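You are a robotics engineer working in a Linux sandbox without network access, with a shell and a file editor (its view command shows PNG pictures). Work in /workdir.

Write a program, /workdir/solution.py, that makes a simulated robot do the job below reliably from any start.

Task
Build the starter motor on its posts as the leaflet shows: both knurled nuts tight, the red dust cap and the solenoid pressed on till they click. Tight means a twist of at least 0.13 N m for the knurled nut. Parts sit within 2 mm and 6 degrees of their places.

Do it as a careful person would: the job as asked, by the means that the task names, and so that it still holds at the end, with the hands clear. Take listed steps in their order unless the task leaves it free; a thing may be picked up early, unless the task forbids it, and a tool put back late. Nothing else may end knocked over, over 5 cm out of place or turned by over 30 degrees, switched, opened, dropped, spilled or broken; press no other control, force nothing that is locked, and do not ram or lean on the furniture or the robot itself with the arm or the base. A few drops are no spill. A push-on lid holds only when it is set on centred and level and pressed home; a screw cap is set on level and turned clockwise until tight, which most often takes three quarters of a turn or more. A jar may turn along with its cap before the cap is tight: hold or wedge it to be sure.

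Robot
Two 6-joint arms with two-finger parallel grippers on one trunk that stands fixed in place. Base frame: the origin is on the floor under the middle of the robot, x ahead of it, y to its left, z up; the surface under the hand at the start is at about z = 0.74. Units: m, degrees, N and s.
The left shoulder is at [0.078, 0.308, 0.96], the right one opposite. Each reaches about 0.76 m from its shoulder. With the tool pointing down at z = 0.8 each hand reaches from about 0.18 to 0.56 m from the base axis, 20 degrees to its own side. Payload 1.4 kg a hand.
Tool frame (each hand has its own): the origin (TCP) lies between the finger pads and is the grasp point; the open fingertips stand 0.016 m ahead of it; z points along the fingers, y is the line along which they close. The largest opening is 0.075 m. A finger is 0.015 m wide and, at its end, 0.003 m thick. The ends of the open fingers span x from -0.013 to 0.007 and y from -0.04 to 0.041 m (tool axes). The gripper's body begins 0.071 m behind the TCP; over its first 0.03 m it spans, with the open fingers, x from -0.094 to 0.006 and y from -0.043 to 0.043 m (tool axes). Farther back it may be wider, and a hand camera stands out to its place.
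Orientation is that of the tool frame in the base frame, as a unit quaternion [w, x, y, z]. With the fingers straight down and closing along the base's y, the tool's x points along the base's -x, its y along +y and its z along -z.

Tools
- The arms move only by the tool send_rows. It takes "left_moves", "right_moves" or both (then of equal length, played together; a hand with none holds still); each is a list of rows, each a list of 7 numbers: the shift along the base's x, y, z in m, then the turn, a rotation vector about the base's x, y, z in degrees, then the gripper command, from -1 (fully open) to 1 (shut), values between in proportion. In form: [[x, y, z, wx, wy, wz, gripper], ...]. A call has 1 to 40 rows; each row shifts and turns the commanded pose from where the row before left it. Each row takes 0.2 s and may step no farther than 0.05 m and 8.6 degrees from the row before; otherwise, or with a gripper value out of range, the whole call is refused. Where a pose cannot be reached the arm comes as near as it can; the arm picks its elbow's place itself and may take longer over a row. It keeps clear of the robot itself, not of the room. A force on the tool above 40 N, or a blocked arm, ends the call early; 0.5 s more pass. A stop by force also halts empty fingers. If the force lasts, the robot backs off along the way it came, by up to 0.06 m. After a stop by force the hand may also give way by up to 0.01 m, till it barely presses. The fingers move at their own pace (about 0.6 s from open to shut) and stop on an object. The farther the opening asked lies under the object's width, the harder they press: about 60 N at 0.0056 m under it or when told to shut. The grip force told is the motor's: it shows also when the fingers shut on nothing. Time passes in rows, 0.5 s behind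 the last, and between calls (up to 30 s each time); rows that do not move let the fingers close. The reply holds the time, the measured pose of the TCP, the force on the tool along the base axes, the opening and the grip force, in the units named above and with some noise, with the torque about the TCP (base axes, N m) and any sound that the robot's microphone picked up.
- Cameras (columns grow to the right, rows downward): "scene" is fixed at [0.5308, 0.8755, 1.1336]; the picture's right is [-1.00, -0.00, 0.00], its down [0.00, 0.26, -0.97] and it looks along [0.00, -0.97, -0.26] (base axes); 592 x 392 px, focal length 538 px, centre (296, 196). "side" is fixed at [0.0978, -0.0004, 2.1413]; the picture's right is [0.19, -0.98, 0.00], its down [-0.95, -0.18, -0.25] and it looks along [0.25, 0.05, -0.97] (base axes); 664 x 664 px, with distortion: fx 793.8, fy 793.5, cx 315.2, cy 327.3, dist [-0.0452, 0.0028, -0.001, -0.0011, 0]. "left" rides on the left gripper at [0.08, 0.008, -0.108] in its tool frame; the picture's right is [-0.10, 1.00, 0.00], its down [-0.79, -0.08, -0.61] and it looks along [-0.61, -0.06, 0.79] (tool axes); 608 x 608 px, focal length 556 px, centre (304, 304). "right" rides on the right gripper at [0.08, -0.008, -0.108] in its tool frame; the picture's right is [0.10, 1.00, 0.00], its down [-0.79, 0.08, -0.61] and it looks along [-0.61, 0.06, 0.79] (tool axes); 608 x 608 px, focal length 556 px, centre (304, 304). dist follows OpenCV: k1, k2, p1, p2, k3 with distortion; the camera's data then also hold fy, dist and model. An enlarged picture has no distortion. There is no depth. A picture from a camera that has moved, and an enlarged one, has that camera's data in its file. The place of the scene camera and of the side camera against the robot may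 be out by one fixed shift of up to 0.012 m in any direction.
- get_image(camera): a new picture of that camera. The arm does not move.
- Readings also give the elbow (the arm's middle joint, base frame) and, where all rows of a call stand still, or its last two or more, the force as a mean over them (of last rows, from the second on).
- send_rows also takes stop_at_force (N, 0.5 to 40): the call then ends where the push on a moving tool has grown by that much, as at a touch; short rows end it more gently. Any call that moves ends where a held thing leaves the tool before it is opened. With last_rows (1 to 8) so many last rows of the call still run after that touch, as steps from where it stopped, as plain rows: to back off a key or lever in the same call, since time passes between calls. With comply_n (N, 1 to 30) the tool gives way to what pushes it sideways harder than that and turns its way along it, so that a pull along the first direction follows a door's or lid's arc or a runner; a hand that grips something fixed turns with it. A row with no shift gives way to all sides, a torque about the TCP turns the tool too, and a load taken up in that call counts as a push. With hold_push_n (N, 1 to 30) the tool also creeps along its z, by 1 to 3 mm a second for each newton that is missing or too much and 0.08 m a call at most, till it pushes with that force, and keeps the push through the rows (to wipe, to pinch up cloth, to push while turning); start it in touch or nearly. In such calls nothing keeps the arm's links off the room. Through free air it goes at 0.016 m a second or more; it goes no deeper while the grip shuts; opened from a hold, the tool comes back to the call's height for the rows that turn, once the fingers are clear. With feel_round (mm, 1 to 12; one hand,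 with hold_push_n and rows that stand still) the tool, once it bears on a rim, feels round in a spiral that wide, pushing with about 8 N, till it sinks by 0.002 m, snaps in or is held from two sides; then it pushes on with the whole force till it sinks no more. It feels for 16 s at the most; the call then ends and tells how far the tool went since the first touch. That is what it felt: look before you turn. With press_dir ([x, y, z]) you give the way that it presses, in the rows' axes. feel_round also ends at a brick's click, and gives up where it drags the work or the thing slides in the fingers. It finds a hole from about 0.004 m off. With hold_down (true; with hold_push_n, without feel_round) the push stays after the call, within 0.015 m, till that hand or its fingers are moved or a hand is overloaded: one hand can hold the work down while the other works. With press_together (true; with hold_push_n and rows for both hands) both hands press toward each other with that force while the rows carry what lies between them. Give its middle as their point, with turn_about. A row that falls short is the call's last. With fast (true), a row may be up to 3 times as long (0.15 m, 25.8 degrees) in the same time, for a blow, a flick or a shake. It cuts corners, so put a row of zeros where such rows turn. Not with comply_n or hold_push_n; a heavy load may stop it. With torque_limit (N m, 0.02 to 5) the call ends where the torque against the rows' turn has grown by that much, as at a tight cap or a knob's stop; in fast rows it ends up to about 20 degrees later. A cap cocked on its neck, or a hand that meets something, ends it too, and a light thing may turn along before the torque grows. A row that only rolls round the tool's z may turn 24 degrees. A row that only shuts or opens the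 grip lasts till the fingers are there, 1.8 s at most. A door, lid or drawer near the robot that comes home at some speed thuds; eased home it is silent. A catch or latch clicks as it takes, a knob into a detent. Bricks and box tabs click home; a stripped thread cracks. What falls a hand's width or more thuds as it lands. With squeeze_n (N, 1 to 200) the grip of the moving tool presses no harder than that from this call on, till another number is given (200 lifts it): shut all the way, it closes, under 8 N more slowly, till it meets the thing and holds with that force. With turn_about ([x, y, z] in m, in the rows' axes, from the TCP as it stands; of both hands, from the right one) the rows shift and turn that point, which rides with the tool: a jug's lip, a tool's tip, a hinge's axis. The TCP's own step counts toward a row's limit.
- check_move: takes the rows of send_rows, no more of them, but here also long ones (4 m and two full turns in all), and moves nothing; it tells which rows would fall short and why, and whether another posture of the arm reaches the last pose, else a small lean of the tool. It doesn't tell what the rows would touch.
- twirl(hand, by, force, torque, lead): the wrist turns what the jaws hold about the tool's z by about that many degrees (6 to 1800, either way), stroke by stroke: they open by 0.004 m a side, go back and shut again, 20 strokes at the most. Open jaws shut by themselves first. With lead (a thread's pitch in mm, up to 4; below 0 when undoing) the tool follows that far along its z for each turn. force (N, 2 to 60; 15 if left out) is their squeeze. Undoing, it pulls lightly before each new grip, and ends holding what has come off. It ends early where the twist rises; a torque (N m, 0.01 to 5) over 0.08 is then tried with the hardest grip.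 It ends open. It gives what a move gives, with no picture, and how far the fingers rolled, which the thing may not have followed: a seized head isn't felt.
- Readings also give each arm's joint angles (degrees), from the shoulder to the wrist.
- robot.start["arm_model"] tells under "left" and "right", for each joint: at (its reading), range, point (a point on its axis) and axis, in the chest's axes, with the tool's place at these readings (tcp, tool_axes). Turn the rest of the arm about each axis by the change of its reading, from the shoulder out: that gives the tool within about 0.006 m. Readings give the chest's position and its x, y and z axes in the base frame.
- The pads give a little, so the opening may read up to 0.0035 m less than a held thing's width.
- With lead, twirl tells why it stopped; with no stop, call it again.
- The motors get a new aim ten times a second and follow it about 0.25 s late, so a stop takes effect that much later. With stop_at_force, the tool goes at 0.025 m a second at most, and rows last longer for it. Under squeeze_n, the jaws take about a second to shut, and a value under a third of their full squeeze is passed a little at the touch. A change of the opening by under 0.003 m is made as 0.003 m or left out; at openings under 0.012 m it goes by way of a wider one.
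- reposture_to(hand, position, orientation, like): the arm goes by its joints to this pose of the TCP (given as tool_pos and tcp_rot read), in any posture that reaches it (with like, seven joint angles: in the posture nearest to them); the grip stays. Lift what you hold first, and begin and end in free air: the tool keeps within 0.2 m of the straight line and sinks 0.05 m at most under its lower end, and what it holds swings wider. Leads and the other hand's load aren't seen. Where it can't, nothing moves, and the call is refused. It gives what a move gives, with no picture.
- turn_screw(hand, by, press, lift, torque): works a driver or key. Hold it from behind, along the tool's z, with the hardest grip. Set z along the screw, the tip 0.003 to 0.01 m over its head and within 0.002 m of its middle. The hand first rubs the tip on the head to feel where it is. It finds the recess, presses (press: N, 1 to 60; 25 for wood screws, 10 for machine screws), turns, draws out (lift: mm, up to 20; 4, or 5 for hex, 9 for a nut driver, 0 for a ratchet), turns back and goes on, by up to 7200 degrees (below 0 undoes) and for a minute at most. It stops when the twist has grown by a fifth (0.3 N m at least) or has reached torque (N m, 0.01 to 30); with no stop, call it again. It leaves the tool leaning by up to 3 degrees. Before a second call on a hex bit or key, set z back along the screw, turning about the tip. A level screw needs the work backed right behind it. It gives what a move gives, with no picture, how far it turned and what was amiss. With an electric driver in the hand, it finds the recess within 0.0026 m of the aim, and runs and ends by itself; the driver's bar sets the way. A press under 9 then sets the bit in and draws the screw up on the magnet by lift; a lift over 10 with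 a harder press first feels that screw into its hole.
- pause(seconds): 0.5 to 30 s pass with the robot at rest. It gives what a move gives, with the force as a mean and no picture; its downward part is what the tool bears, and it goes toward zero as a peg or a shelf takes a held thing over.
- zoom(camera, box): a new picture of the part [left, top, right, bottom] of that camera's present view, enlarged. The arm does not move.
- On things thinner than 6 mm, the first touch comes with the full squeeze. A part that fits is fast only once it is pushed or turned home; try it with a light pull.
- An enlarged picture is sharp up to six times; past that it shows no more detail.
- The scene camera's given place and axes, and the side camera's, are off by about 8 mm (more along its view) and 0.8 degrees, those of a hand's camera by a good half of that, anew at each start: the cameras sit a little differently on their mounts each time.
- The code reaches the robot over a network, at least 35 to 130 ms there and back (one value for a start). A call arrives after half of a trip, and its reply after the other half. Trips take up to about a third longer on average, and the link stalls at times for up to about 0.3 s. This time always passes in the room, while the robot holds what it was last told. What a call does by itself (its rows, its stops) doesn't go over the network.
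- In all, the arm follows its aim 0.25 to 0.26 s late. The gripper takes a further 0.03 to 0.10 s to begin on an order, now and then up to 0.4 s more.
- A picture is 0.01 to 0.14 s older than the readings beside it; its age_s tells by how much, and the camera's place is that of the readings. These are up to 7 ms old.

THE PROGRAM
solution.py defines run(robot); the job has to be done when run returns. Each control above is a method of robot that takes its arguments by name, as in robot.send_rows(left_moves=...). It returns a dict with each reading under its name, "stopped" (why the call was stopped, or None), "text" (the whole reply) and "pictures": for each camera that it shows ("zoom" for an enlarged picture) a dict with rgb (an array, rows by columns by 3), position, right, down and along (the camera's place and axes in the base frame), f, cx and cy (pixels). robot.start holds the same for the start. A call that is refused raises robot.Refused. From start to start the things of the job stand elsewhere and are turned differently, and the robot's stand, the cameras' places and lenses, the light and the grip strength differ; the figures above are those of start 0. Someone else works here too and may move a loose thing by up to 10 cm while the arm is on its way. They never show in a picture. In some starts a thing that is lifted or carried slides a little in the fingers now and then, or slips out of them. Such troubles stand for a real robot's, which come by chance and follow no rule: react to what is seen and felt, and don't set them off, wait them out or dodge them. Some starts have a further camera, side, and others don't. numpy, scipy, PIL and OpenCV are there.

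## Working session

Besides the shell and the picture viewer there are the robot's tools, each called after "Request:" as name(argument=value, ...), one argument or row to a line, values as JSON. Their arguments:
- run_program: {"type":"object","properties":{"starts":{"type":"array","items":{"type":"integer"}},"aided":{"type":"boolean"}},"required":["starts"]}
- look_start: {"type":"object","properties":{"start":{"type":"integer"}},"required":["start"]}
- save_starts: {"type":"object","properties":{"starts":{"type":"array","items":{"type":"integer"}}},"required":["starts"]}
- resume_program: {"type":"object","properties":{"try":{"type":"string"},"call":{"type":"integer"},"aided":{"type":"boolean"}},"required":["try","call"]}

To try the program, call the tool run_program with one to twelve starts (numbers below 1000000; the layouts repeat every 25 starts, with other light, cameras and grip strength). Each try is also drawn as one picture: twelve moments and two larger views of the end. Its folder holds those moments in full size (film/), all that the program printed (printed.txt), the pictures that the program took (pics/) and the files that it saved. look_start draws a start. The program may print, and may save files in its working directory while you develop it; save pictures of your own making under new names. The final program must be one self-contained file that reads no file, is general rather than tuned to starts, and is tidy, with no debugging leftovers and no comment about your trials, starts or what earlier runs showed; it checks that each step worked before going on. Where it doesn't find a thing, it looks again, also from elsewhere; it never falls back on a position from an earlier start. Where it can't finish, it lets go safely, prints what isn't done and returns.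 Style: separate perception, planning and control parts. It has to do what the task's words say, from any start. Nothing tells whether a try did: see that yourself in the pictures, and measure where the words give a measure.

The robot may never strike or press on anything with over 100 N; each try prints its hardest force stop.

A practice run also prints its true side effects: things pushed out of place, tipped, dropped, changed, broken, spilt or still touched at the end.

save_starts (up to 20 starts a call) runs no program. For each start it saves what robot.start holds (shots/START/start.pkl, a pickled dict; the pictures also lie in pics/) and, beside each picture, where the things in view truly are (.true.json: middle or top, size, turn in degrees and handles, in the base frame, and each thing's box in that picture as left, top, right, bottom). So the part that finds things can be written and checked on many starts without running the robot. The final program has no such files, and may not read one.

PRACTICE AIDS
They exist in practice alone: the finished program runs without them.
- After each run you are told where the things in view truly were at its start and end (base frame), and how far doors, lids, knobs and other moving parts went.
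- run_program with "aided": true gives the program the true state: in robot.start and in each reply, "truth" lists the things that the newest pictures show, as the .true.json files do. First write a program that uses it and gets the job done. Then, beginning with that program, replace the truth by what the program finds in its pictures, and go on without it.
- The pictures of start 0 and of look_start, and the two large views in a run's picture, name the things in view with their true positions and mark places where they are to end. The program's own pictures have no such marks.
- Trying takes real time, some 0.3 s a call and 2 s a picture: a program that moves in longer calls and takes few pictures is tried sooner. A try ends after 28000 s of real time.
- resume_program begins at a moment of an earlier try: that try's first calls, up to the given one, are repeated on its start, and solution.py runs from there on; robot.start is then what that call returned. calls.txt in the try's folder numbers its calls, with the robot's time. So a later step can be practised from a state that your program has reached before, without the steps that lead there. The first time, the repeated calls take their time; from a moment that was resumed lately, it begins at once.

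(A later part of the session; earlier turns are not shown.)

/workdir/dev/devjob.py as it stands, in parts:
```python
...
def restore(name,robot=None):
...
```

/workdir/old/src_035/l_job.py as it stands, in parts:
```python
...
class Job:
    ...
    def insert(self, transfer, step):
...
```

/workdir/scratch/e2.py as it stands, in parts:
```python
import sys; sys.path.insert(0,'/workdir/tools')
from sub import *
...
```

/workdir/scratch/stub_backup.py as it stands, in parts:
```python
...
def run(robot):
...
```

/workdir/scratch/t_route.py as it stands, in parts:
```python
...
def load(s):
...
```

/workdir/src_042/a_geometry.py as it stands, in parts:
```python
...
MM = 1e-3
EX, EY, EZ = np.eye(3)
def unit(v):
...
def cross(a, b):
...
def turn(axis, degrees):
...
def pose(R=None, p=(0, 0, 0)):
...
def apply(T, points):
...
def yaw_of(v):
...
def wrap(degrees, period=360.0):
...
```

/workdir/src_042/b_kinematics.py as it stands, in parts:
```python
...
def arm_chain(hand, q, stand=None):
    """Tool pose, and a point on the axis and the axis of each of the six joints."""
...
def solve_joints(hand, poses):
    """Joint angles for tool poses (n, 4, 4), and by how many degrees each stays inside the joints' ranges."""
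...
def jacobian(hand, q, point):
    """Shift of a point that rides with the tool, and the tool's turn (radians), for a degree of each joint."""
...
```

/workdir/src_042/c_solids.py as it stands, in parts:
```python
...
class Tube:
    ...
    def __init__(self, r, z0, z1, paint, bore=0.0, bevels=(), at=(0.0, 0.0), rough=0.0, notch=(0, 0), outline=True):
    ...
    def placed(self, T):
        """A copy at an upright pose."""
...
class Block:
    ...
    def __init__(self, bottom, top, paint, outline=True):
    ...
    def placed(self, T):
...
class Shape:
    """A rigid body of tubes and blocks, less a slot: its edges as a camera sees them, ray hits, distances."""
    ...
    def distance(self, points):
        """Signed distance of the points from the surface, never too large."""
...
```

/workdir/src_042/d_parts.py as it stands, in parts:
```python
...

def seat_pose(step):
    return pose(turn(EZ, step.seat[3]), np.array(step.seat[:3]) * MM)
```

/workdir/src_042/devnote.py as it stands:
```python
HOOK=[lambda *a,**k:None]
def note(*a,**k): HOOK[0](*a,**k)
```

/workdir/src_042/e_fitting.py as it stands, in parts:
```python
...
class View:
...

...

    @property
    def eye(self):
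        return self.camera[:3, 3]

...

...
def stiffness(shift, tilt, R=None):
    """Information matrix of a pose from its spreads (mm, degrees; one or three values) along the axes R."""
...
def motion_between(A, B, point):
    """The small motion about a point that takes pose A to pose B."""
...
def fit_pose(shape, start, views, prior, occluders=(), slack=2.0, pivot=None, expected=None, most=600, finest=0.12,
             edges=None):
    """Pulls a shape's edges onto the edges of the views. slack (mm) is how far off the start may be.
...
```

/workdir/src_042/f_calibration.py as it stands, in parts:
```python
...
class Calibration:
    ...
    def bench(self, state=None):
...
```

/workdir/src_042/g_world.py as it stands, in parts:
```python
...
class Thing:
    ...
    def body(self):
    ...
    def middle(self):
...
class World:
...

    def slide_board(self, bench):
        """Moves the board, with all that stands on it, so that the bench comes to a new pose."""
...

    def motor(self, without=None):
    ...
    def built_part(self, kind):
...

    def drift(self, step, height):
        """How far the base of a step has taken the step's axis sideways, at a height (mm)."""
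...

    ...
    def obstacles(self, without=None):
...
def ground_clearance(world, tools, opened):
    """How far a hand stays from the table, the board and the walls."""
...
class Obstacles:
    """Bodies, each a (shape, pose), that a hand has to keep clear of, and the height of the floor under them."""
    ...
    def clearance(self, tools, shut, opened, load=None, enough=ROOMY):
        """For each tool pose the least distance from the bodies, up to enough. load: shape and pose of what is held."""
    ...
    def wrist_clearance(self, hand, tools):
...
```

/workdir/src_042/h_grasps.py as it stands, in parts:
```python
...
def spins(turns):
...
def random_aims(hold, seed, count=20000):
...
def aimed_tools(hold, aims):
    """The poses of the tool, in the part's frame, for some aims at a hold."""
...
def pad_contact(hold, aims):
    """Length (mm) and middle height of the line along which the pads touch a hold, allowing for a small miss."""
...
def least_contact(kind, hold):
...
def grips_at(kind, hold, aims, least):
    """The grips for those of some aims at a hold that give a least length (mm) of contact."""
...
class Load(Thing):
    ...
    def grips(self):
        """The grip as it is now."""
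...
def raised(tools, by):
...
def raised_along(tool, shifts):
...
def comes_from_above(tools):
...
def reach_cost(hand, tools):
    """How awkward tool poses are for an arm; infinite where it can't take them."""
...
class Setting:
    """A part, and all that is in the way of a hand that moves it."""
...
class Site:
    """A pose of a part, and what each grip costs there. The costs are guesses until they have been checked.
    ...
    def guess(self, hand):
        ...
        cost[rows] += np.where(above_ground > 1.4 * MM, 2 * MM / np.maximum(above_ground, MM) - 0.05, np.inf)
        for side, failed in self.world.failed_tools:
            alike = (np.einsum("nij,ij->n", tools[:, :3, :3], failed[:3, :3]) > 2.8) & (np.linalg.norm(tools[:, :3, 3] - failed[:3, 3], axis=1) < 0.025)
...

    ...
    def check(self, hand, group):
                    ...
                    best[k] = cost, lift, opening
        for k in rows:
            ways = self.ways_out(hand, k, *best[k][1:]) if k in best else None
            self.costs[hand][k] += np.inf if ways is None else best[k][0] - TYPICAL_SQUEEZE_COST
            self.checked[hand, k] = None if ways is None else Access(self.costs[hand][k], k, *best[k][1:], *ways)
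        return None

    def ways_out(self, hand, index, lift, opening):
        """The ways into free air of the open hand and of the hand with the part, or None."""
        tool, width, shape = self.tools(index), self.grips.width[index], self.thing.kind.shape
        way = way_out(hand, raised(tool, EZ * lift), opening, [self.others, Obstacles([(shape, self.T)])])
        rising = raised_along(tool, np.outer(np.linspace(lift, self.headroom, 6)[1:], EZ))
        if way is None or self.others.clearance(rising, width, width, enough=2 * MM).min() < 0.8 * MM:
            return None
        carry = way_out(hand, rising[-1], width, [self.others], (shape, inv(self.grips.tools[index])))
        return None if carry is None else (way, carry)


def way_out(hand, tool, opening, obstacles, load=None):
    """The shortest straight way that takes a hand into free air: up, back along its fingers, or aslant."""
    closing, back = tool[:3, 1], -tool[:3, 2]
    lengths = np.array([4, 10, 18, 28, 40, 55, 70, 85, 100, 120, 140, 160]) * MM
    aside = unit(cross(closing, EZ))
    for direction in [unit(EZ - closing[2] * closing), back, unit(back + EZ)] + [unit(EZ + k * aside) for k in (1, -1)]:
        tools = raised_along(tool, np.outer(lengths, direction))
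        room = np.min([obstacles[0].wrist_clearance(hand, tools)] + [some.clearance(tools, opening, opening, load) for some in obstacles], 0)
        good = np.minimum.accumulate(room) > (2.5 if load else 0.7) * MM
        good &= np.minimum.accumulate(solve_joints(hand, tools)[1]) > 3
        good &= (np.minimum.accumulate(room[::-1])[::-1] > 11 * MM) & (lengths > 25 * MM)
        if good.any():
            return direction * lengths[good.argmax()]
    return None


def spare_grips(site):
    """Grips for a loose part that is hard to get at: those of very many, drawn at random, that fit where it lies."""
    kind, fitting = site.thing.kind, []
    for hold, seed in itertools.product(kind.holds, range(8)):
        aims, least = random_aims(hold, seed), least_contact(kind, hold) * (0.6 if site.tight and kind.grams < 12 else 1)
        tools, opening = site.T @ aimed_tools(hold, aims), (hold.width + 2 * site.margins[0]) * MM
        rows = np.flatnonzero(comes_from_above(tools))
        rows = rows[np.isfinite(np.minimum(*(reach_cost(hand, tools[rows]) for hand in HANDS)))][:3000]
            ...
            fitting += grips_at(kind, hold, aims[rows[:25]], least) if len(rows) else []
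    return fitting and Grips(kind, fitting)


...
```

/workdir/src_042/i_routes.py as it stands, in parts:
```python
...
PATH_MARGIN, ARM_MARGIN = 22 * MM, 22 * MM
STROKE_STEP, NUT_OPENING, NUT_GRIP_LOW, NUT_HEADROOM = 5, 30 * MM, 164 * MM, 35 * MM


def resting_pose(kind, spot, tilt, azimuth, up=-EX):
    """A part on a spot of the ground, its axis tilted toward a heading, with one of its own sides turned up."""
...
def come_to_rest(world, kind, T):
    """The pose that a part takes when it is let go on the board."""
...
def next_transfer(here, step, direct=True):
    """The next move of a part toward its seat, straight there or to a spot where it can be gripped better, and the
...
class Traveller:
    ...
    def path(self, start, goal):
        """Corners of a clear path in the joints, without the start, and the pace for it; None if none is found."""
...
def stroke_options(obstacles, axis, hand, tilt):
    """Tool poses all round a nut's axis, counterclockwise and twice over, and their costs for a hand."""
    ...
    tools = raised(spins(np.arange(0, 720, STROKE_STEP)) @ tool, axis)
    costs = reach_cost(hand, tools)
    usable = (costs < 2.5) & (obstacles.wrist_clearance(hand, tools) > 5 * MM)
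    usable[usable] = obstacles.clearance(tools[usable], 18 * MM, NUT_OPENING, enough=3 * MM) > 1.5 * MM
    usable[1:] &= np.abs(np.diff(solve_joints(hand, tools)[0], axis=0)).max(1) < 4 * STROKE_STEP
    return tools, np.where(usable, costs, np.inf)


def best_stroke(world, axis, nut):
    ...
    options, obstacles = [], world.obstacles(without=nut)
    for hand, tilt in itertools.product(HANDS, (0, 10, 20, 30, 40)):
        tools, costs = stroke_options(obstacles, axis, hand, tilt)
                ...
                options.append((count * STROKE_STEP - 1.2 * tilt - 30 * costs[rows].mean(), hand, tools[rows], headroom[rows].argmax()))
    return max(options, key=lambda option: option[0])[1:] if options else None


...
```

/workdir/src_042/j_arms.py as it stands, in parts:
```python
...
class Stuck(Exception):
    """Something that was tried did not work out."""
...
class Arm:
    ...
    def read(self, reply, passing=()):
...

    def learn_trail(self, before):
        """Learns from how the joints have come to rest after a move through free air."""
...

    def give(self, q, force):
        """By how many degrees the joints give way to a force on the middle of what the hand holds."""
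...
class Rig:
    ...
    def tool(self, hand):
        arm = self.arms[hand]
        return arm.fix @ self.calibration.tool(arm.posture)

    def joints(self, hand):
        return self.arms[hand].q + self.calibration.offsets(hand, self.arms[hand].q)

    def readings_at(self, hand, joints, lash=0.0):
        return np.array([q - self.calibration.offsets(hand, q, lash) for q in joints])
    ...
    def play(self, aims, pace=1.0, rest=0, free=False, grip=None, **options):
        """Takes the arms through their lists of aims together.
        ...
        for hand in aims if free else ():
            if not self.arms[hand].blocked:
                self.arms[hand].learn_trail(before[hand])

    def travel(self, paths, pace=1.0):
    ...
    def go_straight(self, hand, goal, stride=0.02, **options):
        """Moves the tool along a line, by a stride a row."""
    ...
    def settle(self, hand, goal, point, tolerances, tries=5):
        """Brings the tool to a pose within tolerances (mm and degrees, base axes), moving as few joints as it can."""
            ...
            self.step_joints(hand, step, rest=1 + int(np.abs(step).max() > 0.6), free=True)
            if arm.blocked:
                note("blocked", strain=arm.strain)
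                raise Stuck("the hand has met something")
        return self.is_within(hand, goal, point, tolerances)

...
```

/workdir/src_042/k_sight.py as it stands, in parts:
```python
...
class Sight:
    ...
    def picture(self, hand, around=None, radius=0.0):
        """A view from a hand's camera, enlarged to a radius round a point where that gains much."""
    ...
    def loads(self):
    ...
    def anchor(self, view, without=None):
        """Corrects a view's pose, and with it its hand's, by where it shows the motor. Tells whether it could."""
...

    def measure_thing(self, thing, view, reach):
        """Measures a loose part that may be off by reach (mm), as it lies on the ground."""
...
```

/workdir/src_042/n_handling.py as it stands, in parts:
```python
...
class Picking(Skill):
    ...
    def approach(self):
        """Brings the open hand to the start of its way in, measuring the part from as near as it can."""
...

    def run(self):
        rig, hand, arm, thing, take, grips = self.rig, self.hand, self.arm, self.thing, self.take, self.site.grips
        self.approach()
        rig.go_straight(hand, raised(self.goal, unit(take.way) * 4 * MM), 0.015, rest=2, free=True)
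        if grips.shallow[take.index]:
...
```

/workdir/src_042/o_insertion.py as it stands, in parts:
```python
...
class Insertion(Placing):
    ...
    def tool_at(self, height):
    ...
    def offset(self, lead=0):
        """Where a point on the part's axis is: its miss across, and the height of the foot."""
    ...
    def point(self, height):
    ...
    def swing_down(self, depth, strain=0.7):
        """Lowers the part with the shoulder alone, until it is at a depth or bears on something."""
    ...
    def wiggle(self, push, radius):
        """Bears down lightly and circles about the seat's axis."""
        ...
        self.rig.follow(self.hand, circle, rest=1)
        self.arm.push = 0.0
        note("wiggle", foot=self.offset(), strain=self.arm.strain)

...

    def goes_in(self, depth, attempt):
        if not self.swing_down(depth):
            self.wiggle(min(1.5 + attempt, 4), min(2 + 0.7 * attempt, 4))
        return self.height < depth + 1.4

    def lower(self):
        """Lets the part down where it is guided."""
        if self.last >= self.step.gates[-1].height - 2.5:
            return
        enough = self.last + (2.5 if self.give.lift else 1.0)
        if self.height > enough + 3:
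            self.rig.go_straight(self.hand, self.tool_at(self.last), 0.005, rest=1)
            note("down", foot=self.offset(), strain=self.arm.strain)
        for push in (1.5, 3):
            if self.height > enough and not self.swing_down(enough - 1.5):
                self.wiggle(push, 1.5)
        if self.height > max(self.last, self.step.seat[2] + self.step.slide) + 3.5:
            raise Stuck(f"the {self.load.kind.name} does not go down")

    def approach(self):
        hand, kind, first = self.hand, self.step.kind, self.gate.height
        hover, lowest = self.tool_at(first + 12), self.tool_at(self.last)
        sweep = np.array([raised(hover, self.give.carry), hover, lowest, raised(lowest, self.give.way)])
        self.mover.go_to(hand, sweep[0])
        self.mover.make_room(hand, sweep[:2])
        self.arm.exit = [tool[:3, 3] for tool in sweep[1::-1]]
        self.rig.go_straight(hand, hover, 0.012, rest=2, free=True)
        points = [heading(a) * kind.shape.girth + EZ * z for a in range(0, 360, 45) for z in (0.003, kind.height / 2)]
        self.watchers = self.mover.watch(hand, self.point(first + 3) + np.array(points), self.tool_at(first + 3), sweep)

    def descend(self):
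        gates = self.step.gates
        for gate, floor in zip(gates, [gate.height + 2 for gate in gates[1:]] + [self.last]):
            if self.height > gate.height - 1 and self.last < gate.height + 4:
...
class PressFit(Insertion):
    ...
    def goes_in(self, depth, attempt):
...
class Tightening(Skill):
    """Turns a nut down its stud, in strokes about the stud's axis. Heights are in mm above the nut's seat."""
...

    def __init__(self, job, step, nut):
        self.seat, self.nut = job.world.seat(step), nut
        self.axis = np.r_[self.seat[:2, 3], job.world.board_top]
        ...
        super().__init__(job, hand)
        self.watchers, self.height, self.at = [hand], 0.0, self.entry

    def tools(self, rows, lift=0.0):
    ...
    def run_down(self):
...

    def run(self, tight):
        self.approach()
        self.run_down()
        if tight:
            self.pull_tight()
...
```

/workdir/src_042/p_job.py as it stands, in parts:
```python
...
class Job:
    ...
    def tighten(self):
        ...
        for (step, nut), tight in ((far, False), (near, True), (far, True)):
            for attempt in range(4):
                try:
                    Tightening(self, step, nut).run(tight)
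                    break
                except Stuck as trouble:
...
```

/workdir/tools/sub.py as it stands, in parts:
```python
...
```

```bash
cd /workdir && cat > /tmp/e1.py <<'EOF'
import sys; sys.path.insert(0,'/workdir/tools')
from sub import *
# failed tools
sub('g','''    def slide_board(self, bench):''','''    def failures_near(self, hand, tools):
        """How often a hand has failed at a pose much like each of some poses."""
        count = np.zeros(len(tools))
        for failed in (tool for side, tool in self.failed_tools if side == hand):
            alike = np.einsum("nij,ij->n", tools[:, :3, :3], failed[:3, :3]) > 2.8
            count += alike & (np.linalg.norm(tools[:, :3, 3] - failed[:3, 3], axis=1) < 0.025)
        return count

    def slide_board(self, bench):''')
between('h','''        for side, failed in self.world.failed_tools:''','''        lever =''','''        cost += 1.2 * self.world.failures_near(hand, tools)
''')
# strokes
between('i','''    costs = reach_cost(hand, tools)
    usable = (costs < 2.5)''','''    return tools, np.where(usable''','''    costs, joints = reach_cost(hand, tools), solve_joints(hand, tools)[0]
    usable = (costs < 2.5) & (joints[:, 2] > LEAST_ELBOW) & (obstacles.wrist_clearance(hand, tools) > 5 * MM)
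    usable[usable] = obstacles.clearance(tools[usable], 18 * MM, NUT_OPENING, enough=3 * MM) > 1.5 * MM
    usable[1:] &= np.abs(np.diff(joints, axis=0)).max(1) < 4 * STROKE_STEP
''')
sub('i','''STROKE_STEP, NUT_OPENING, NUT_GRIP_LOW, NUT_HEADROOM = 5, 30 * MM, 164 * MM, 35 * MM
''','''STROKE_STEP, NUT_OPENING, NUT_GRIP_LOW, NUT_HEADROOM = 5, 30 * MM, 164 * MM, 35 * MM
# With the elbow straighter than this, an arm does not keep to a fine path.
LEAST_ELBOW = 44
''')
between('i','''    for hand, tilt in itertools.product(HANDS, (0, 10, 20, 30, 40)):''','''    return max(options''','''    for hand, tilt in itertools.product(HANDS, range(0, 51, 10)):
        tools, costs = stroke_options(obstacles, axis, hand, tilt)
        headroom, failures = np.minimum(solve_joints(hand, raised(tools, EZ * NUT_HEADROOM))[1], 15), world.failures_near(hand, tools)
        for first in np.flatnonzero(np.isfinite(costs[:len(costs) // 2])):
            count = np.r_[np.isfinite(costs[first:first + 220 // STROKE_STEP + 1]), False].argmin()
            rows = np.arange(first, first + count)[::-1]
            if count * STROKE_STEP > 40 and headroom[rows].max() > 5:
                merit = count * STROKE_STEP - 1.2 * tilt - 30 * costs[rows].mean() - 35 * failures[rows].max()
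                options.append((merit, hand, tools[rows], headroom[rows].argmax()))
''')
sub('o','''    def __init__(self, job, step, nut):
        self.seat, self.nut = job.world.seat(step), nut''','''    def __init__(self, job, step, nut, tight):
        self.seat, self.nut, self.tight = job.world.seat(step), nut, tight''')
sub('o','''        self.watchers, self.height, self.at = [hand], 0.0, self.entry
''','''        self.watchers, self.height, self.at, self.planned = [hand], 0.0, self.entry, self.stroke[len(self.stroke) // 2]
''')
sub('o','''    def run(self, tight):
        self.approach()
        self.run_down()
        if tight:''','''    def run(self):
        self.approach()
        self.run_down()
        if self.tight:''')
sub('p','''            for attempt in range(4):
                try:
                    Tightening(self, step, nut).run(tight)
''','''            self.world.failed_tools = []
            for _ in range(8):
                try:
                    self.perform(Tightening(self, step, nut, tight))
''')
# press fit
between('o','''    def goes_in(self, depth, attempt):
        if not self.swing_down(depth):
            self.wiggle(2 + attempt / 2, 2)''','''        arm.push = 0.0
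        rig.play({hand: [arm.aim]}, pace=0.3''','''    def goes_in(self, depth, attempt):
        if not self.swing_down(depth - 2.5):
            self.wiggle(2 + attempt / 2, 2)
        return self.height < depth - 1

    def slide_down(self):
        """Lets the part down until only its catch holds it up."""
        seat = self.step.seat[2]
        for _ in range(4):
            if self.height > seat + 4:
                self.rig.go_straight(self.hand, self.tool_at(max(min(self.height, seat + 6), self.height - 12)), 0.005, rest=1)
                note("down", foot=self.offset(), strain=self.arm.strain)
            self.swing_down(seat)
            if self.height < seat + 4:
                return
            self.wiggle(3, 1.5)

    def lower(self):
        rig, hand, arm, seat = self.rig, self.hand, self.arm, self.step.seat[2]
        rig.heard = ""
        self.slide_down()
        for push in range(3, 37, 3):
            before = self.offset()
            if "snap" in rig.heard:
                break
            if push == 9:
                rig.play({hand: [arm.aim]}, squeeze_n=max(self.load.kind.squeeze, 40))
            arm.push = push
            rig.play({hand: [arm.aim]}, pace=0.2, rest=1)
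            note("press", push=push, foot=self.offset(), strain=arm.strain, F=rig.reply[hand + "_wrist_force"], heard=rig.heard)
            if np.linalg.norm(self.offset() - before) > 9 or math.hypot(*self.offset()[:2]) > 4 + 0.2 * push:
                break
''')
# approach
sub('o','''        self.arm.exit = [tool[:3, 3] for tool in sweep[1::-1]]
''','''        if np.linalg.norm(self.give.carry) > 0.03:
            self.sight.anchor(self.sight.picture(hand, self.point(first + 30), 0.12))
            self.rig.settle(hand, sweep[0], EZ * 12 * MM, (1.5, 1.5, 4, 1.2, 1.2, 2.5), 3)
        self.arm.exit = [tool[:3, 3] for tool in sweep[1::-1]]
''')
# blocked
between('j','''    @property
    def blocked(self):''','''    def learn_trail''','''    def is_held_back(self, by):
        """Whether the joints are strained beyond the usual, so that the tool lags by a distance."""
        lag = jacobian(self.hand, self.q, arm_chain(self.hand, self.q)[0][:3, 3])[:3] @ self.strain
        return bool((np.abs(self.strain) > BLOCKING_STRAIN).any() and np.linalg.norm(lag) > by)

''')
sub('j','''            if not self.arms[hand].blocked:
                self.arms[hand].learn_trail(before[hand])
''','''            arm = self.arms[hand]
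            if arm.is_held_back(18 * MM):
                note("blocked", strain=arm.strain)
                raise Stuck("the hand has met something")
            if not arm.is_held_back(8 * MM):
                arm.learn_trail(before[hand])
''')
sub('j','''            if arm.blocked:
                note("blocked", strain=arm.strain)
                raise Stuck("the hand has met something")
        return self''','''        return self''')
EOF
python3 /tmp/e1.py; grep -n "blocked" src/*.py; grep -n "free=True" src/*.py | wc -l; cat scratch/rt_all.sh; cat scratch/t_route.py
```

```text
src/j_arms.py:206:                note("blocked", strain=arm.strain)
12
export OMP_NUM_THREADS=1; python3 t_route.py ${1:-0 1 2 3 4 5} > a.txt 2>&1 & python3 t_route.py ${2:-6 7 9 10 14 15} > b.txt 2>&1; wait; cat a.txt b.txt
"""plans all steps on surveyed worlds: t_route.py S[:kind] ..."""
import sys; sys.path.insert(0,'/workdir/dev')
import os; os.chdir('/workdir/scratch')
from devjob import *
def load(s):
    if os.path.exists(f'w{s}.pkl'): return restore(f'w{s}.pkl').world
    job=restore(f'survey{s}.pkl'); d=pickle.load(open(f'world{s}.pkl','rb')); w=job.world; w.leaflet=d['leaflet']; w.loose=[Thing(BYNAME[n],T) for n,T in d['things']]; return w
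def upto(w,kind):
    for st in STEPS:
        if st.kind is kind: return st,next(t for t in w.loose if t.kind is kind)
        w.loose.remove(next(t for t in w.loose if t.kind is st.kind)); w.built.append(Thing(st.kind,seat_pose(st)))
if __name__=='__main__':
  for s in sys.argv[1:]:
    s,_,only=s.partition(':'); w=load(int(s)); out=[]; t00=time.time()
    for st in STEPS:
        th=next((t for t in w.loose if t.kind is st.kind),None); t0=time.time()
        if th is not None:
            txt=st.kind.name.split()[-1 if st.kind in(CARRIER,FRAME,BRACKET,NUT,PLUNGER,SPRING,FORK,CAP) else 0][:5]+'(%d,%d t%.0f):'%(*th.middle[:2]/MM,angle_between(th.T[:3,2],EZ)); n=0
            while n<5 and only in st.kind.name:
                tr,cost=next_transfer(Site(Setting(w,th),th.T),st); n+=1
                if not tr:
                    tr=clearing_move(w,th,st)
                    if not tr: txt+='NONE'; break
                    r=tr.target.thing; r.T=come_to_rest(w,r.kind,tr.target.T); txt+='[%s %s%.1f to %s t%.0f]*'%(r.kind.name,tr.hand[0],tr.cost,(r.middle[:2]/MM).round(),angle_between(r.T[:3,2],EZ)); continue
                txt+='%s%.1f'%(tr.hand[0],tr.cost)+'*'*(tr.source.grips is not grips_of(st.kind))
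                if tr.target.step: break
                th.T=come_to_rest(w,th.kind,tr.target.T); txt+='>'
            if n and (n>1+(st.kind is PLANET) or not tr or tr.cost>4+2*(st.kind is PLANET) or only or '*' in txt): out.append(txt+' %.0fs'%(time.time()-t0))
            w.loose.remove(th)
        w.built.append(Thing(st.kind,seat_pose(st)))
    import resource; print(resource.getrusage(0).ru_maxrss//1000,"MB",end=" "); print(s,(w.bench[:2,3]/MM).round(),'%.0fs'%(time.time()-t00),' | '.join(out),flush=True)
```

```bash
cd /workdir && cat > /tmp/e2.py <<'EOF'
import sys; sys.path.insert(0,'/workdir/tools')
from sub import *
sub('j','''            if arm.is_held_back(18 * MM):
                note("blocked", strain=arm.strain)
''','''            if arm.is_held_back(17 * MM):
                note("blocked", strain=arm.strain)
                arm.way = np.zeros(6)
                self.play({hand: [arm.q.copy()]})
''')
between('h','''        for k in rows:
            ways = self.ways_out''','''def spare_grips''','''        for k in rows:
            crowding, *ways = self.ways_out(hand, k, *best[k][1:]) if k in best else [np.inf]
            self.costs[hand][k] += crowding + best.get(k, [0])[0] - TYPICAL_SQUEEZE_COST
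            self.checked[hand, k] = Access(self.costs[hand][k], k, *best[k][1:], *ways) if crowding < np.inf else None
        return None

    def ways_out(self, hand, index, lift, opening):
        """The cost of the ways into free air, and these ways: that of the open hand, and that of the hand with the part."""
        tool, width, shape = self.tools(index), self.grips.width[index], self.thing.kind.shape
        crowding, way = way_out(hand, raised(tool, EZ * lift), opening, [self.others, Obstacles([(shape, self.T)])])
        rising = raised_along(tool, np.outer(np.linspace(lift, self.headroom, 6)[1:], EZ))
        if way is None or self.others.clearance(rising, width, width, enough=2 * MM).min() < 0.8 * MM:
            return np.inf, None, None
        more, carry = way_out(hand, rising[-1], width, [self.others], (shape, inv(self.grips.tools[index])))
        return crowding + more, way, carry


def way_out(hand, tool, opening, obstacles, load=None):
    """The cost of the best straight way that takes a hand into free air (up, back along its fingers, or aslant), and that
    way. The farther the hand is on it, the more room it should have from the first of the obstacles."""
    closing, back = tool[:3, 1], -tool[:3, 2]
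    lengths = np.array([4, 10, 18, 28, 40, 55, 70, 85, 100, 120, 140, 160]) * MM
    aside, wanted, best = unit(cross(closing, EZ)), np.minimum(0.7 * MM + 0.1 * lengths, 7 * MM), (np.inf, None)
    for direction in [unit(EZ - closing[2] * closing), back, unit(back + EZ)] + [unit(EZ + k * aside) for k in (1, -1)]:
        tools = raised_along(tool, np.outer(lengths, direction))
        rooms = [some.clearance(tools, opening, opening, load) for some in obstacles]
        room = np.min([obstacles[0].wrist_clearance(hand, tools), *rooms], 0)
        good = np.minimum.accumulate(room) > (2.5 if load else 0.7) * MM
        good &= np.minimum.accumulate(solve_joints(hand, tools)[1]) > 3
        good &= (np.minimum.accumulate(room[::-1])[::-1] > 11 * MM) & (lengths > 25 * MM)
        if good.any():
            cost = 0.6 * max((wanted / rooms[0])[:good.argmax() + 1].max() - 1, 0)
            best = (cost, direction * lengths[good.argmax()]) if cost < best[0] - 0.2 else best
        if best[0] < 0.2:
            break
    return best


def within_reach(site, tools):
    """Which of some tool poses, in the frame of a part, either hand can take where the part lies."""
    tools = site.T @ tools
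    rows = np.flatnonzero(comes_from_above(tools))
    return rows[np.isfinite(np.minimum(*(reach_cost(hand, tools[rows]) for hand in HANDS)))]


def has_room(site, tools, width):
    """Whether an open hand has room at each of some tool poses, in the frame of a part."""
    tools, opening = site.T @ tools, width + 2 * site.margins[0] * MM
    free = ground_clearance(site.world, tools, opening) > 1.4 * MM
    if free.any():
        free[free] = site.others.clearance(tools[free], width, opening, enough=3 * MM) > site.least
    return free


def end_grips(site, count=4000):
    """Grips on the two ends of a short, round part that lies on its side."""
    kind, skin = site.thing.kind, site.thing.kind.shape.skin
    face = min(np.hypot(*skin[np.abs(skin[:, 2] - z) < MM, :2].T).max() for z in (0, kind.height))
    if kind.period or kind.height > 50 * MM or face < 5 * MM or abs(site.T[2, 2]) > 0.5:
        return []
    turns, beyond, aside = np.random.default_rng(0).uniform((0, 0, -2 * MM), (360, face, 2 * MM), (count, 3)).T
    across = pose(np.column_stack([EY, EZ, EX]), EZ * kind.height / 2 - EX * 16 * MM)
    tools = spins(turns) @ raised_along(across, np.c_[beyond, aside, 0 * aside])
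    rows = within_reach(site, tools)
    rows = rows[has_room(site, tools[rows], kind.height)][:25]
    return [Grip(tools[k], 1.5 - beyond[k] / face, kind.height, kind.height / 2, 90, False) for k in rows]


''')
between('h','''    kind, fitting = site.thing.kind, []''','''    return fitting and Grips''','''    kind, fitting = site.thing.kind, end_grips(site)
    for hold, seed in itertools.product(kind.holds, range(8)):
        aims, least = random_aims(hold, seed), least_contact(kind, hold) * (0.6 if site.tight and kind.grams < 12 else 1)
        tools = aimed_tools(hold, aims)
        rows = within_reach(site, tools)[:3000]
        rows = rows[pad_contact(hold, aims[rows])[0] >= least][:1500]
        rows = rows[has_room(site, tools[rows], hold.width * MM)][:25]
        fitting += grips_at(kind, hold, aims[rows], least) if len(rows) else []
''')
EOF
python3 /tmp/e2.py; cat scratch/t_why4.py; ls runs/043_start45/*.pkl; grep -n "FOUND\|TROUBLE\|GAVE" runs/043_start45/notes.txt | tail -20
```

```text
from t_route import *
from collections import Counter
w=restore(sys.argv[1]).world; st=STEPS[len(w.built)]; kind=st.kind; th=next(t for t in w.loose if t.kind is kind)
print(kind.name,(th.middle/MM).round(),'axis',th.T[:3,2],'bench',w.bench[:3,3],'near',[(t.kind.name,round(np.linalg.norm(t.middle-th.middle)/MM)) for t in w.loose if t is not th and np.linalg.norm(t.middle-th.middle)<.11])
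S=Site(Setting(w,th),th.T)
for h in HANDS:
    T=S.T@S.grips.tools; a=comes_from_above(T); q,m=solve_joints(h,T); b=a&(m>4.5); c=b&(trunk_gap(h,T)>3*MM); d=np.isfinite(S.costs[h])
    print(h,'attitude',a.sum(),'reach',b.sum(),'trunk',c.sum(),'ground',d.sum(), 'best trunk gap',trunk_gap(h,T[b]).max(initial=-1)/MM)
t=time.time(); G=spare_grips(S); print('spare',G and G.groups,time.time()-t)
if G:
    A=Site(S.setting,th.T,grips=G); print([np.isfinite(A.costs[h]).sum() for h in HANDS])
t=time.time(); tr,c=next_transfer(S,st); print(tr and (tr.hand,tr.cost,tr.target.step is not None),c,time.time()-t)
runs/043_start45/crash.pkl
runs/043_start45/end.pkl
runs/043_start45/find058.pkl
runs/043_start45/find100.pkl
runs/043_start45/find121.pkl
runs/043_start45/find355.pkl
runs/043_start45/find375.pkl
runs/043_start45/find388.pkl
runs/043_start45/find400.pkl
runs/043_start45/find410.pkl
runs/043_start45/find417.pkl
runs/043_start45/find424.pkl
runs/043_start45/find431.pkl
runs/043_start45/log.pkl
runs/043_start45/s0.pkl
runs/043_start45/s1.pkl
runs/043_start45/s10.pkl
runs/043_start45/s11.pkl
runs/043_start45/s12.pkl
runs/043_start45/s13.pkl
runs/043_start45/s14.pkl
runs/043_start45/s2.pkl
runs/043_start45/s3.pkl
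runs/043_start45/s4.pkl
runs/043_start45/s5.pkl
runs/043_start45/s6.pkl
runs/043_start45/s7.pkl
runs/043_start45/s8.pkl
runs/043_start45/s9.pkl
105:FOUND ring gear 0.80 [253  80 763] t0
123:117 376.1 TROUBLE trouble the planet carrier has left the hand
128:FOUND planet carrier 0.66 [ 225 -109  775] t0
366:349 1031.8 TROUBLE trouble the knurled nut has left the hand
373:FOUND knurled nut 0.70 [ 262 -248  750] t90
388:369 1091.8 TROUBLE trouble the knurled nut can't be gripped where it seems to lie
395:FOUND knurled nut 0.64 [ 259 -251  750] t90
396:376 1115.3 TROUBLE trouble the knurled nut can't be gripped where it seems to lie
409:FOUND 
422:FOUND 
423:401 1206.5 TROUBLE trouble the knurled nut can't be found
433:FOUND knurled nut 0.54 [ 260 -249  750] t90
434:411 1227.8 TROUBLE trouble the knurled nut can't be gripped where it seems to lie
441:FOUND knurled nut 0.69 [ 261 -247  750] t90
442:418 1250.0 TROUBLE trouble the knurled nut can't be gripped where it seems to lie
449:FOUND knurled nut 0.64 [ 261 -247  750] t90
450:425 1269.7 TROUBLE trouble the knurled nut can't be gripped where it seems to lie
457:FOUND knurled nut 0.71 [ 262 -248  750] t90
458:432 1290.3 TROUBLE trouble the knurled nut can't be gripped where it seems to lie
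459:GAVE UP the knurled nut could not be put in its place ['fit the knurled nut']
```

```bash
cd /workdir && cat scratch/t_cy.py; ls runs/043_start26 | head -40; grep -n "after\|STEP s[4-8]" runs/043_start26/notes.txt | sed -n 1,16p; sed -n 1,60p src/e_fitting.py | grep -n "def \|class "; grep -n "^def \|^class \|    def " src/e_fitting.py src/a_geometry.py; cd scratch && timeout 200 python3 t_why4.py ../runs/043_start45/find431.pkl 2>&1 | tail -3
```

```text
import sys,glob; sys.path.insert(0,'/workdir/dev')
import os; os.chdir('/workdir/scratch')
from devjob import *
for d in sorted(glob.glob('/workdir/runs/04[13]_start*')):
    t=[]
    for i in (4,5,6,7,8,9):
        if os.path.exists(f'{d}/s{i}.pkl'):
            w=pickle.load(open(f'{d}/s{i}.pkl','rb'))['world']; t.append('%5.1f'%yaw_of(w.built_part(CARRIER).T[:3,0]))
    tr=[l for l in open(d+'/printed.txt') if 'carrier' in l]
    print(d[14:],*t,'bench yaw %.1f'%yaw_of(w.bench[:3,0]),sum('crank' in l for l in open(d+'/notes.txt')))
calls.txt
end.pkl
film
film.png
find060.pkl
log.pkl
n
notes.txt
nuts.pkl
pics
printed.txt
s0.pkl
s1.pkl
s10.pkl
s11.pkl
s12.pkl
s13.pkl
s14.pkl
s15.pkl
s16.pkl
s17.pkl
s2.pkl
s3.pkl
s4.pkl
s5.pkl
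s6.pkl
s7.pkl
s8.pkl
s9.pkl
solution.py
73: 71 175.6 after score [0.   0.88] n [  0 234] moved [ 0.33  0.31  0.48  0.01  0.15 -0.15] anchors [0.83 0.8 ] paint 0.71
95: 92 257.8 after score [0.79 0.85] n [166  46] moved [ 0.26 -0.26 -0.01  0.49 -0.34 -1.13] anchors [0.8  0.78] paint 0.74
103: 99 310.9 stopped text ['stopped in row 4 (left hand): the force on the tool passed its limit at 42 N (the readings are from after the stop); the commanded pose is now the measured one']
112:108 335.3 after score [0.91 0.82] n [304 220] moved [-0.03  0.16 -0.21 -0.31 -0.04 -0.04] anchors [0.79 0.8 ] paint 0.75
126:121 391.5 after score [0.   0.72] n [  0 254] moved [ 0.02  0.35  0.17  0.31  0.29 -3.  ] anchors [0.79 0.78] paint 0.89
127:STEP s4 call 193 t 392 real 926 in calls 499 cpu 100 MB 346
172:166 649.5 crank before -3.0945228412108907 after -0.7913223958273657
173:167 654.0 after score [0.83 0.76] n [218 164] moved [ 0.03 -0.15  0.16  0.52 -0.35 -3.76] anchors [0.78 0.74] paint 0.82
174:STEP s5 call 315 t 654 real 1443 in calls 867 cpu 163 MB 346
215:208 843.8 after score [0.82 0.77] n [210 135] moved [-0.15  0.1   0.1   0.63 -0.78 16.35] anchors [0.78 0.74] paint 0.85
216:STEP s6 call 419 t 844 real 1793 in calls 1142 cpu 205 MB 346
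242:234 983.0 after score [0.73 0.71] n [215 145] moved [ 2.07 -1.23  0.1  -0.6  -0.4  -5.23] anchors [0.76 0.74] paint 0.89
243:235 1005.6 after score [0.73 0.74] n [190 116] moved [ 1.93 -1.12  0.13 -0.21 -0.06 18.59] anchors [0.77 0.77] paint 0.87
244:STEP s7 call 499 t 1006 real 2051 in calls 1367 cpu 234 MB 346
256:247 1046.7 after score [0.79 0.84] n [287 321] moved [-0.79 -0.07 -0.27 -0.01  0.21  1.17] anchors [0.78 0.75] paint 0.84
257:STEP s8 call 525 t 1047 real 2124 in calls 1436 cpu 237 MB 346
6:class View:
9:    def __init__(self, rgb, f, centre, camera):
16:    def eye(self):
19:    def project(self, points):
23:    def rays(self, pixels):
27:    def on_level(self, pixels, z):
31:    def pixel_size(self, point):
34:    def shows(self, pixels, border=3):
38:    def gradients(self, level):
48:    def find_edges(self, pixels, normals, spread):
src/e_fitting.py:6:class View:
src/e_fitting.py:9:    def __init__(self, rgb, f, centre, camera):
src/e_fitting.py:16:    def eye(self):
src/e_fitting.py:19:    def project(self, points):
src/e_fitting.py:23:    def rays(self, pixels):
src/e_fitting.py:27:    def on_level(self, pixels, z):
src/e_fitting.py:31:    def pixel_size(self, point):
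src/e_fitting.py:34:    def shows(self, pixels, border=3):
src/e_fitting.py:38:    def gradients(self, level):
src/e_fitting.py:48:    def find_edges(self, pixels, normals, spread):
src/e_fitting.py:69:def seen_edges(shape, T, view, occluders=(), most=600):
src/e_fitting.py:78:def project_edges(view, T, points, tangents):
src/e_fitting.py:90:def stiffness(shift, tilt, R=None):
src/e_fitting.py:97:def carried(offset):
src/e_fitting.py:104:def nudged(T, motion, point):
src/e_fitting.py:108:def motion_between(A, B, point):
src/e_fitting.py:114:class Fit:
src/e_fitting.py:117:    def __init__(self, T, scores, counts, information, point, seen_at):
src/e_fitting.py:123:    def covariance(self, point):
src/e_fitting.py:128:def view_doubt(view, shape, point):
src/e_fitting.py:137:def match_edges(view, T, edges, spread):
src/e_fitting.py:147:def fit_pose(shape, start, views, prior, occluders=(), slack=2.0, pivot=None, expected=None, most=600, finest=0.12,
src/e_fitting.py:193:def orientation_maps(view, level):
src/e_fitting.py:206:def slide_search(shape, T, view, reach, occluders=(), grain=0.7, most=150, edges=None):
src/e_fitting.py:227:def pose_merits(shape, poses, view, edges, grain):
src/e_fitting.py:241:def likeliest_poses(shape, poses, views, occluders, grain, count=3):
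src/e_fitting.py:256:def poses_near(T, point, shifts, turns):
src/e_fitting.py:264:def slid(T, view, shift, point, level=False):
src/e_fitting.py:272:def swung(T, view, shift, point):
src/a_geometry.py:18:def unit(v):
src/a_geometry.py:23:def cross(a, b):
src/a_geometry.py:27:def rot(vector):
src/a_geometry.py:32:def turn(axis, degrees):
src/a_geometry.py:36:def rotvec(R):
src/a_geometry.py:40:def pose(R=None, p=(0, 0, 0)):
src/a_geometry.py:48:def inv(T):
src/a_geometry.py:52:def apply(T, points):
src/a_geometry.py:56:def shifted(T, by):
src/a_geometry.py:60:def turned_about(T, R, point):
src/a_geometry.py:64:def angle_between(a, b):
src/a_geometry.py:68:def aligning(a, b):
src/a_geometry.py:76:def frame_from(z, x):
src/a_geometry.py:82:def gap(A, B):
src/a_geometry.py:87:def blend(A, B, s):
src/a_geometry.py:92:def heading(degrees):
src/a_geometry.py:96:def yaw_of(v):
src/a_geometry.py:100:def wrap(degrees, period=360.0):
src/a_geometry.py:104:def upright(T, point):
    w=restore(sys.argv[1]).world; st=STEPS[len(w.built)]; kind=st.kind; th=next(t for t in w.loose if t.kind is kind)
                                                                           ~~~~^^^^^^^^^^^^^^^^^^^^^^^^^^^^^^^^^^^^^^
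StopIteration
```

```bash
cd /workdir && cat > /tmp/e3.py <<'EOF'
import sys; sys.path.insert(0,'/workdir/tools')
from sub import *
sub('d','''def seat_pose(step):
    return pose(turn(EZ, step.seat[3]), np.array(step.seat[:3]) * MM)
''','''def seat_pose(step):
    return pose(turn(EZ, step.seat[3]), np.array(step.seat[:3]) * MM)


def steps_of(kind):
    return [step for step in STEPS if step.kind is kind]
''')
sub('k','''    def measure_thing(self''','''    def measure_planets(self, views, turns):
        """By how much the carrier with all its planets is turned from its place, which is near one of some turns."""
        world = self.world
        occluders = self.loads() + [body for body in world.motor() if body[0] is not PLANET.shape]
        fit = max((fit_pose(PLANET_SET, start, views, stiffness(0.3, (0.3, 0.3, 6)), occluders, 1.2, EZ * 70 * MM, most=900)
                   for start in world.bench @ spins(turns)), key=lambda fit: fit.score)
        note("planets", views, [(PLANET_SET, fit.seen_at)], fit=fit, moved=motion_between(world.bench, fit.T, apply(world.bench, EZ * 70 * MM)))
        if fit.score < 0.4 or fit.count < 60 or not any(view.anchored for view in views):
            raise Stuck("the planet gears can't be made out")
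        world.turn_carrier(yaw_of((inv(world.bench) @ fit.T)[:3, 0]))

    def measure_thing(self''')
sub('d','''def steps_of(kind):
    return [step for step in STEPS if step.kind is kind]
''','''def steps_of(kind):
    return [step for step in STEPS if step.kind is kind]


PLANET_SET = Shape([solid.placed(seat_pose(step)) for step in steps_of(PLANET) for solid in PLANET.shape.solids])
''')
sub('g','''    def drift(self, step, height):''','''    @property
    def carrier_turn(self):
        return yaw_of(self.built_part(CARRIER).T[:3, 0])

    def turn_carrier(self, to):
        """Books the carrier and its planets as turned by an angle from their places."""
        for thing, step in zip(self.built, STEPS):
            if step.kind in (CARRIER, PLANET):
                thing.T = pose(turn(EZ, to)) @ seat_pose(step)

    def drift(self, step, height):''')
EOF
python3 /tmp/e3.py; cat > scratch/t_pl.py <<'EOF'
import sys,glob,re; sys.path.insert(0,'/workdir/dev')
import os; os.chdir('/workdir/scratch')
from devjob import *
for d in sorted(glob.glob('/workdir/runs/043_start*')):
    L=open(d+'/notes.txt').read().split('\n'); k=next(i for i,l in enumerate(L) if l.startswith('STEP s7'))
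    n=int(L[k-1].split()[0]); job=restore(f'{d}/n/{n:03d}.pkl'); V=job.saved['views']; w=job.world=pickle.load(open(d+'/s7.pkl','rb'))['world']; job.sight.world=w
    before=w.carrier_turn; ps=[wrap(yaw_of(t.middle),120) for t in w.built if t.kind is PLANET]; out=[]
    devnote.HOOK[0]=lambda tag,*a,**k: out.append('%s %s %s'%(k['fit'].scores,k['fit'].counts.astype(int),k['moved'][:3]/MM)); t=time.time()
    try: job.sight.measure_planets(V,(-12,-6,0,6,12))
    except Stuck as e: out.append(str(e))
    print(d[14:],'%5.1f'%before,np.array(ps).round(1),'-> %5.1f'%w.carrier_turn,*out,'%.1fs'%(time.time()-t))
EOF
cd scratch; python3 t_pl.py; cat > t_end.py <<'EOF'
from t_route import *
w=restore('/workdir/runs/043_start45/s14.pkl').world if 0 else restore('/workdir/runs/043_start45/crash.pkl').world
th=w.doubted[-1]; w.loose.append(th); st=STEPS[len(w.built)]; w.failed_tools=[]
print(th.middle,th.T[:3,2])
S=Site(Setting(w,th),th.T); print(len(end_grips(S)))
for k in range(3):
    t=time.time(); tr,c=next_transfer(Site(Setting(w,th),th.T),st); print(tr and (tr.hand,tr.cost,tr.target.step is not None,tr.source.tools(tr.take.index)[:3,1:3].T,tr.take),c,time.time()-t)
    if not tr or tr.target.step: break
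    th.T=come_to_rest(w,th.kind,tr.target.T); print('to',th.middle,th.T[:3,2])
EOF
python3 t_end.py
```

```text
043_start25   1.6 [ 1.7 -0.3 -0.1] ->   0.6 [0.61 0.68] [291 192] [-0.25 -0.11  0.08] 0.2s
043_start26  -0.7 [-0.5  0.3  7.4] ->   8.3 [0.62 0.54] [203 215] [-0.09  0.04 -0.01] 0.2s
043_start27  -0.2 [ 0.2  0.2 -0.1] ->  -0.4 [0.58 0.67] [300 194] [-0.22 -0.2   0.09] 0.2s
043_start28   3.1 [2.3 3.1 4.1] ->   3.5 [0.61 0.66] [288 186] [ 0.01 -0.27  0.18] 0.2s
043_start29  -3.3 [-1.4 -7.1 -4.4] ->  -4.0 [0.62 0.65] [288 179] [-0.16 -0.01  0.1 ] 0.2s
043_start30  -0.3 [-0.6  1.3 -0.8] ->  -0.8 [0.6  0.65] [297 192] [-0.23 -0.14  0.05] 0.2s
043_start32   1.2 [4.  1.5 1.4] ->   1.0 [0.63 0.67] [297 192] [-0.15 -0.17  0.06] 0.2s
043_start34  -1.7 [-1.4 -0.9 -2.5] ->  -1.8 [0.64 0.66] [244 190] [-0.25  0.06  0.05] 0.2s
043_start35  -1.1 [-2.7 -2.2 -2.2] ->  -0.7 [0.55 0.68] [239 188] [-0.42 -0.    0.06] 0.2s
043_start40  -0.3 [-0.5 -2.2 -1.4] ->  -0.2 [0.58 0.64] [294 179] [-0.23  0.02  0.07] 0.2s
043_start45  -8.5 [-10.5 -14.9 -11.4] -> -11.3 [0.51 0.65] [290 178] [-0.36 -0.18  0.11] 0.2s
043_start46  -2.3 [-0.4 -0.5 -2.8] ->  -2.0 [0.67 0.68] [291 193] [-0.26  0.06  0.07] 0.2s
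[ 0.26 -0.25  0.75] [ 0.91 -0.41  0.  ]
0
None inf 2.1714470386505127
```

```bash
cd /workdir/scratch && cat > t_end2.py <<'EOF'
from t_route import *
w=restore('/workdir/runs/043_start45/crash.pkl').world
th=w.doubted[-1]; w.loose.append(th); w.failed_tools=[]
site=Site(Setting(w,th),th.T); kind=th.kind; skin=kind.shape.skin
print('in board frame',((th.middle[:2]-w.board)@w.bench[:2,:2]/MM), th.T[:2,2]@w.bench[:2,:2], th.middle[2]-w.board_top)
face = min(np.hypot(*skin[np.abs(skin[:, 2] - z) < MM, :2].T).max() for z in (0, kind.height)); print(face)
turns, beyond, aside = np.random.default_rng(0).uniform((0, -face, -2 * MM), (360, face, 2 * MM), (4000, 3)).T
across = pose(np.column_stack([EY, EZ, EX]), EZ * kind.height / 2 - EX * 16 * MM)
tools = spins(turns) @ raised_along(across, np.c_[beyond, aside, 0 * aside])
rows = within_reach(site, tools); print(len(rows))
T=site.T@tools[rows]; g=ground_clearance(w,T,22*MM); print(np.sort(g)[::-1][:10]/MM, beyond[rows][np.argsort(-g)[:10]]/MM)
print(site.others.clearance(T,12*MM,22*MM).max())
EOF
python3 t_end2.py
```

```text
in board frame [-125.17 -285.08] [ 0.92 -0.4 ] -0.00322535155456094
0.0044
764
[-1.93 -2.06 -2.25 -2.36 -2.47 -2.66 -2.71 -2.73 -2.79 -2.81] [-4.33 -3.46 -3.84 -3.26 -3.71 -3.65 -3.99 -3.41 -3.17 -4.28]
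0.014
```

```bash
cd /workdir && grep -n "skin" src/c_solids.py | head; cat > /tmp/e4.py <<'EOF'
import sys; sys.path.insert(0,'/workdir/tools')
from sub import *
between('h','''def end_grips(''','''def spare_grips''','''def end_grips(site, count=12000):
    """Grips on the two ends of a short, round part that lies on its side."""
    kind = site.thing.kind
    if kind not in (NUT, PLANET, CAP, SPRING, PINION) or abs(site.T[2, 2]) > 0.5:
        return []
    face = min(hold.width for hold in kind.holds) / 2 * MM
    turns, beyond, aside = np.random.default_rng(0).uniform((0, -face, -face - 5 * MM), (360, face, face + 5 * MM), (count, 3)).T
    overlap = 0.8 * face - np.hypot(np.maximum(np.abs(aside) - 5.4 * MM, 0), np.maximum(-beyond, 0))
    across = pose(np.column_stack([EY, EZ, EX]), EZ * kind.height / 2 - EX * 16 * MM)
    tools = spins(turns) @ raised_along(across, np.c_[beyond, aside, 0 * aside])
    rows = within_reach(site, tools)
    rows = rows[(overlap[rows] > 3 * MM) & has_room(site, tools[rows], kind.height)]
    costs = 0.8 + (np.abs(aside) - beyond) / face / 2
    return [Grip(tools[k], costs[k], kind.height, kind.height / 2, 90, False) for k in rows[np.argsort(costs[rows])][:40]]


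''')
EOF
python3 /tmp/e4.py; cd scratch; python3 t_end.py
```

```text
162:        self.skin = np.vstack([p for s in solids for p in s.surface()])
163:        self.middle = (self.skin.min(0) + self.skin.max(0)) / 2
164:        self.radius = np.linalg.norm(self.skin - self.middle, axis=1).max() + MM
165:        self.girth = np.hypot(self.skin[:, 0], self.skin[:, 1]).max()
166:        self.ends = self.skin[:, 2].min(), self.skin[:, 2].max()
171:        groups = [self.skin[np.abs(self.distance(self.skin)) < 0.5 * MM]]
187:        points = np.random.default_rng(0).uniform(self.skin.min(0) - room, self.skin.max(0) + room, (8000, 3))
[ 0.26 -0.25  0.75] [ 0.91 -0.41  0.  ]
34
('left', np.float64(2.749552543082477), False, array([[ 0.91, -0.41,  0.  ],
       [-0.26, -0.57, -0.78]]), Access(cost=np.float64(1.0826847915962543), index=np.int64(96), lift=np.float64(0.0), opening=np.float64(0.030000000000000002), way=array([-0.  ,  0.  ,  0.03]), carry=array([-0.  ,  0.  ,  0.03]))) 9.65646480162719 4.949229717254639
to [ 0.34 -0.2   0.76] [0.71 0.71 0.  ]
('right', np.float64(1.9069122585447114), True, array([[-0.71,  0.71, -0.  ],
       [-0.12, -0.12, -0.98]]), Access(cost=np.float64(1.1797677723289322), index=np.int64(6192), lift=np.float64(0.0), opening=np.float64(0.036000000000000004), way=array([-0.  ,  0.  ,  0.03]), carry=array([-0.  ,  0.  ,  0.03]))) 4.406912258544711 0.40404224395751953
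```

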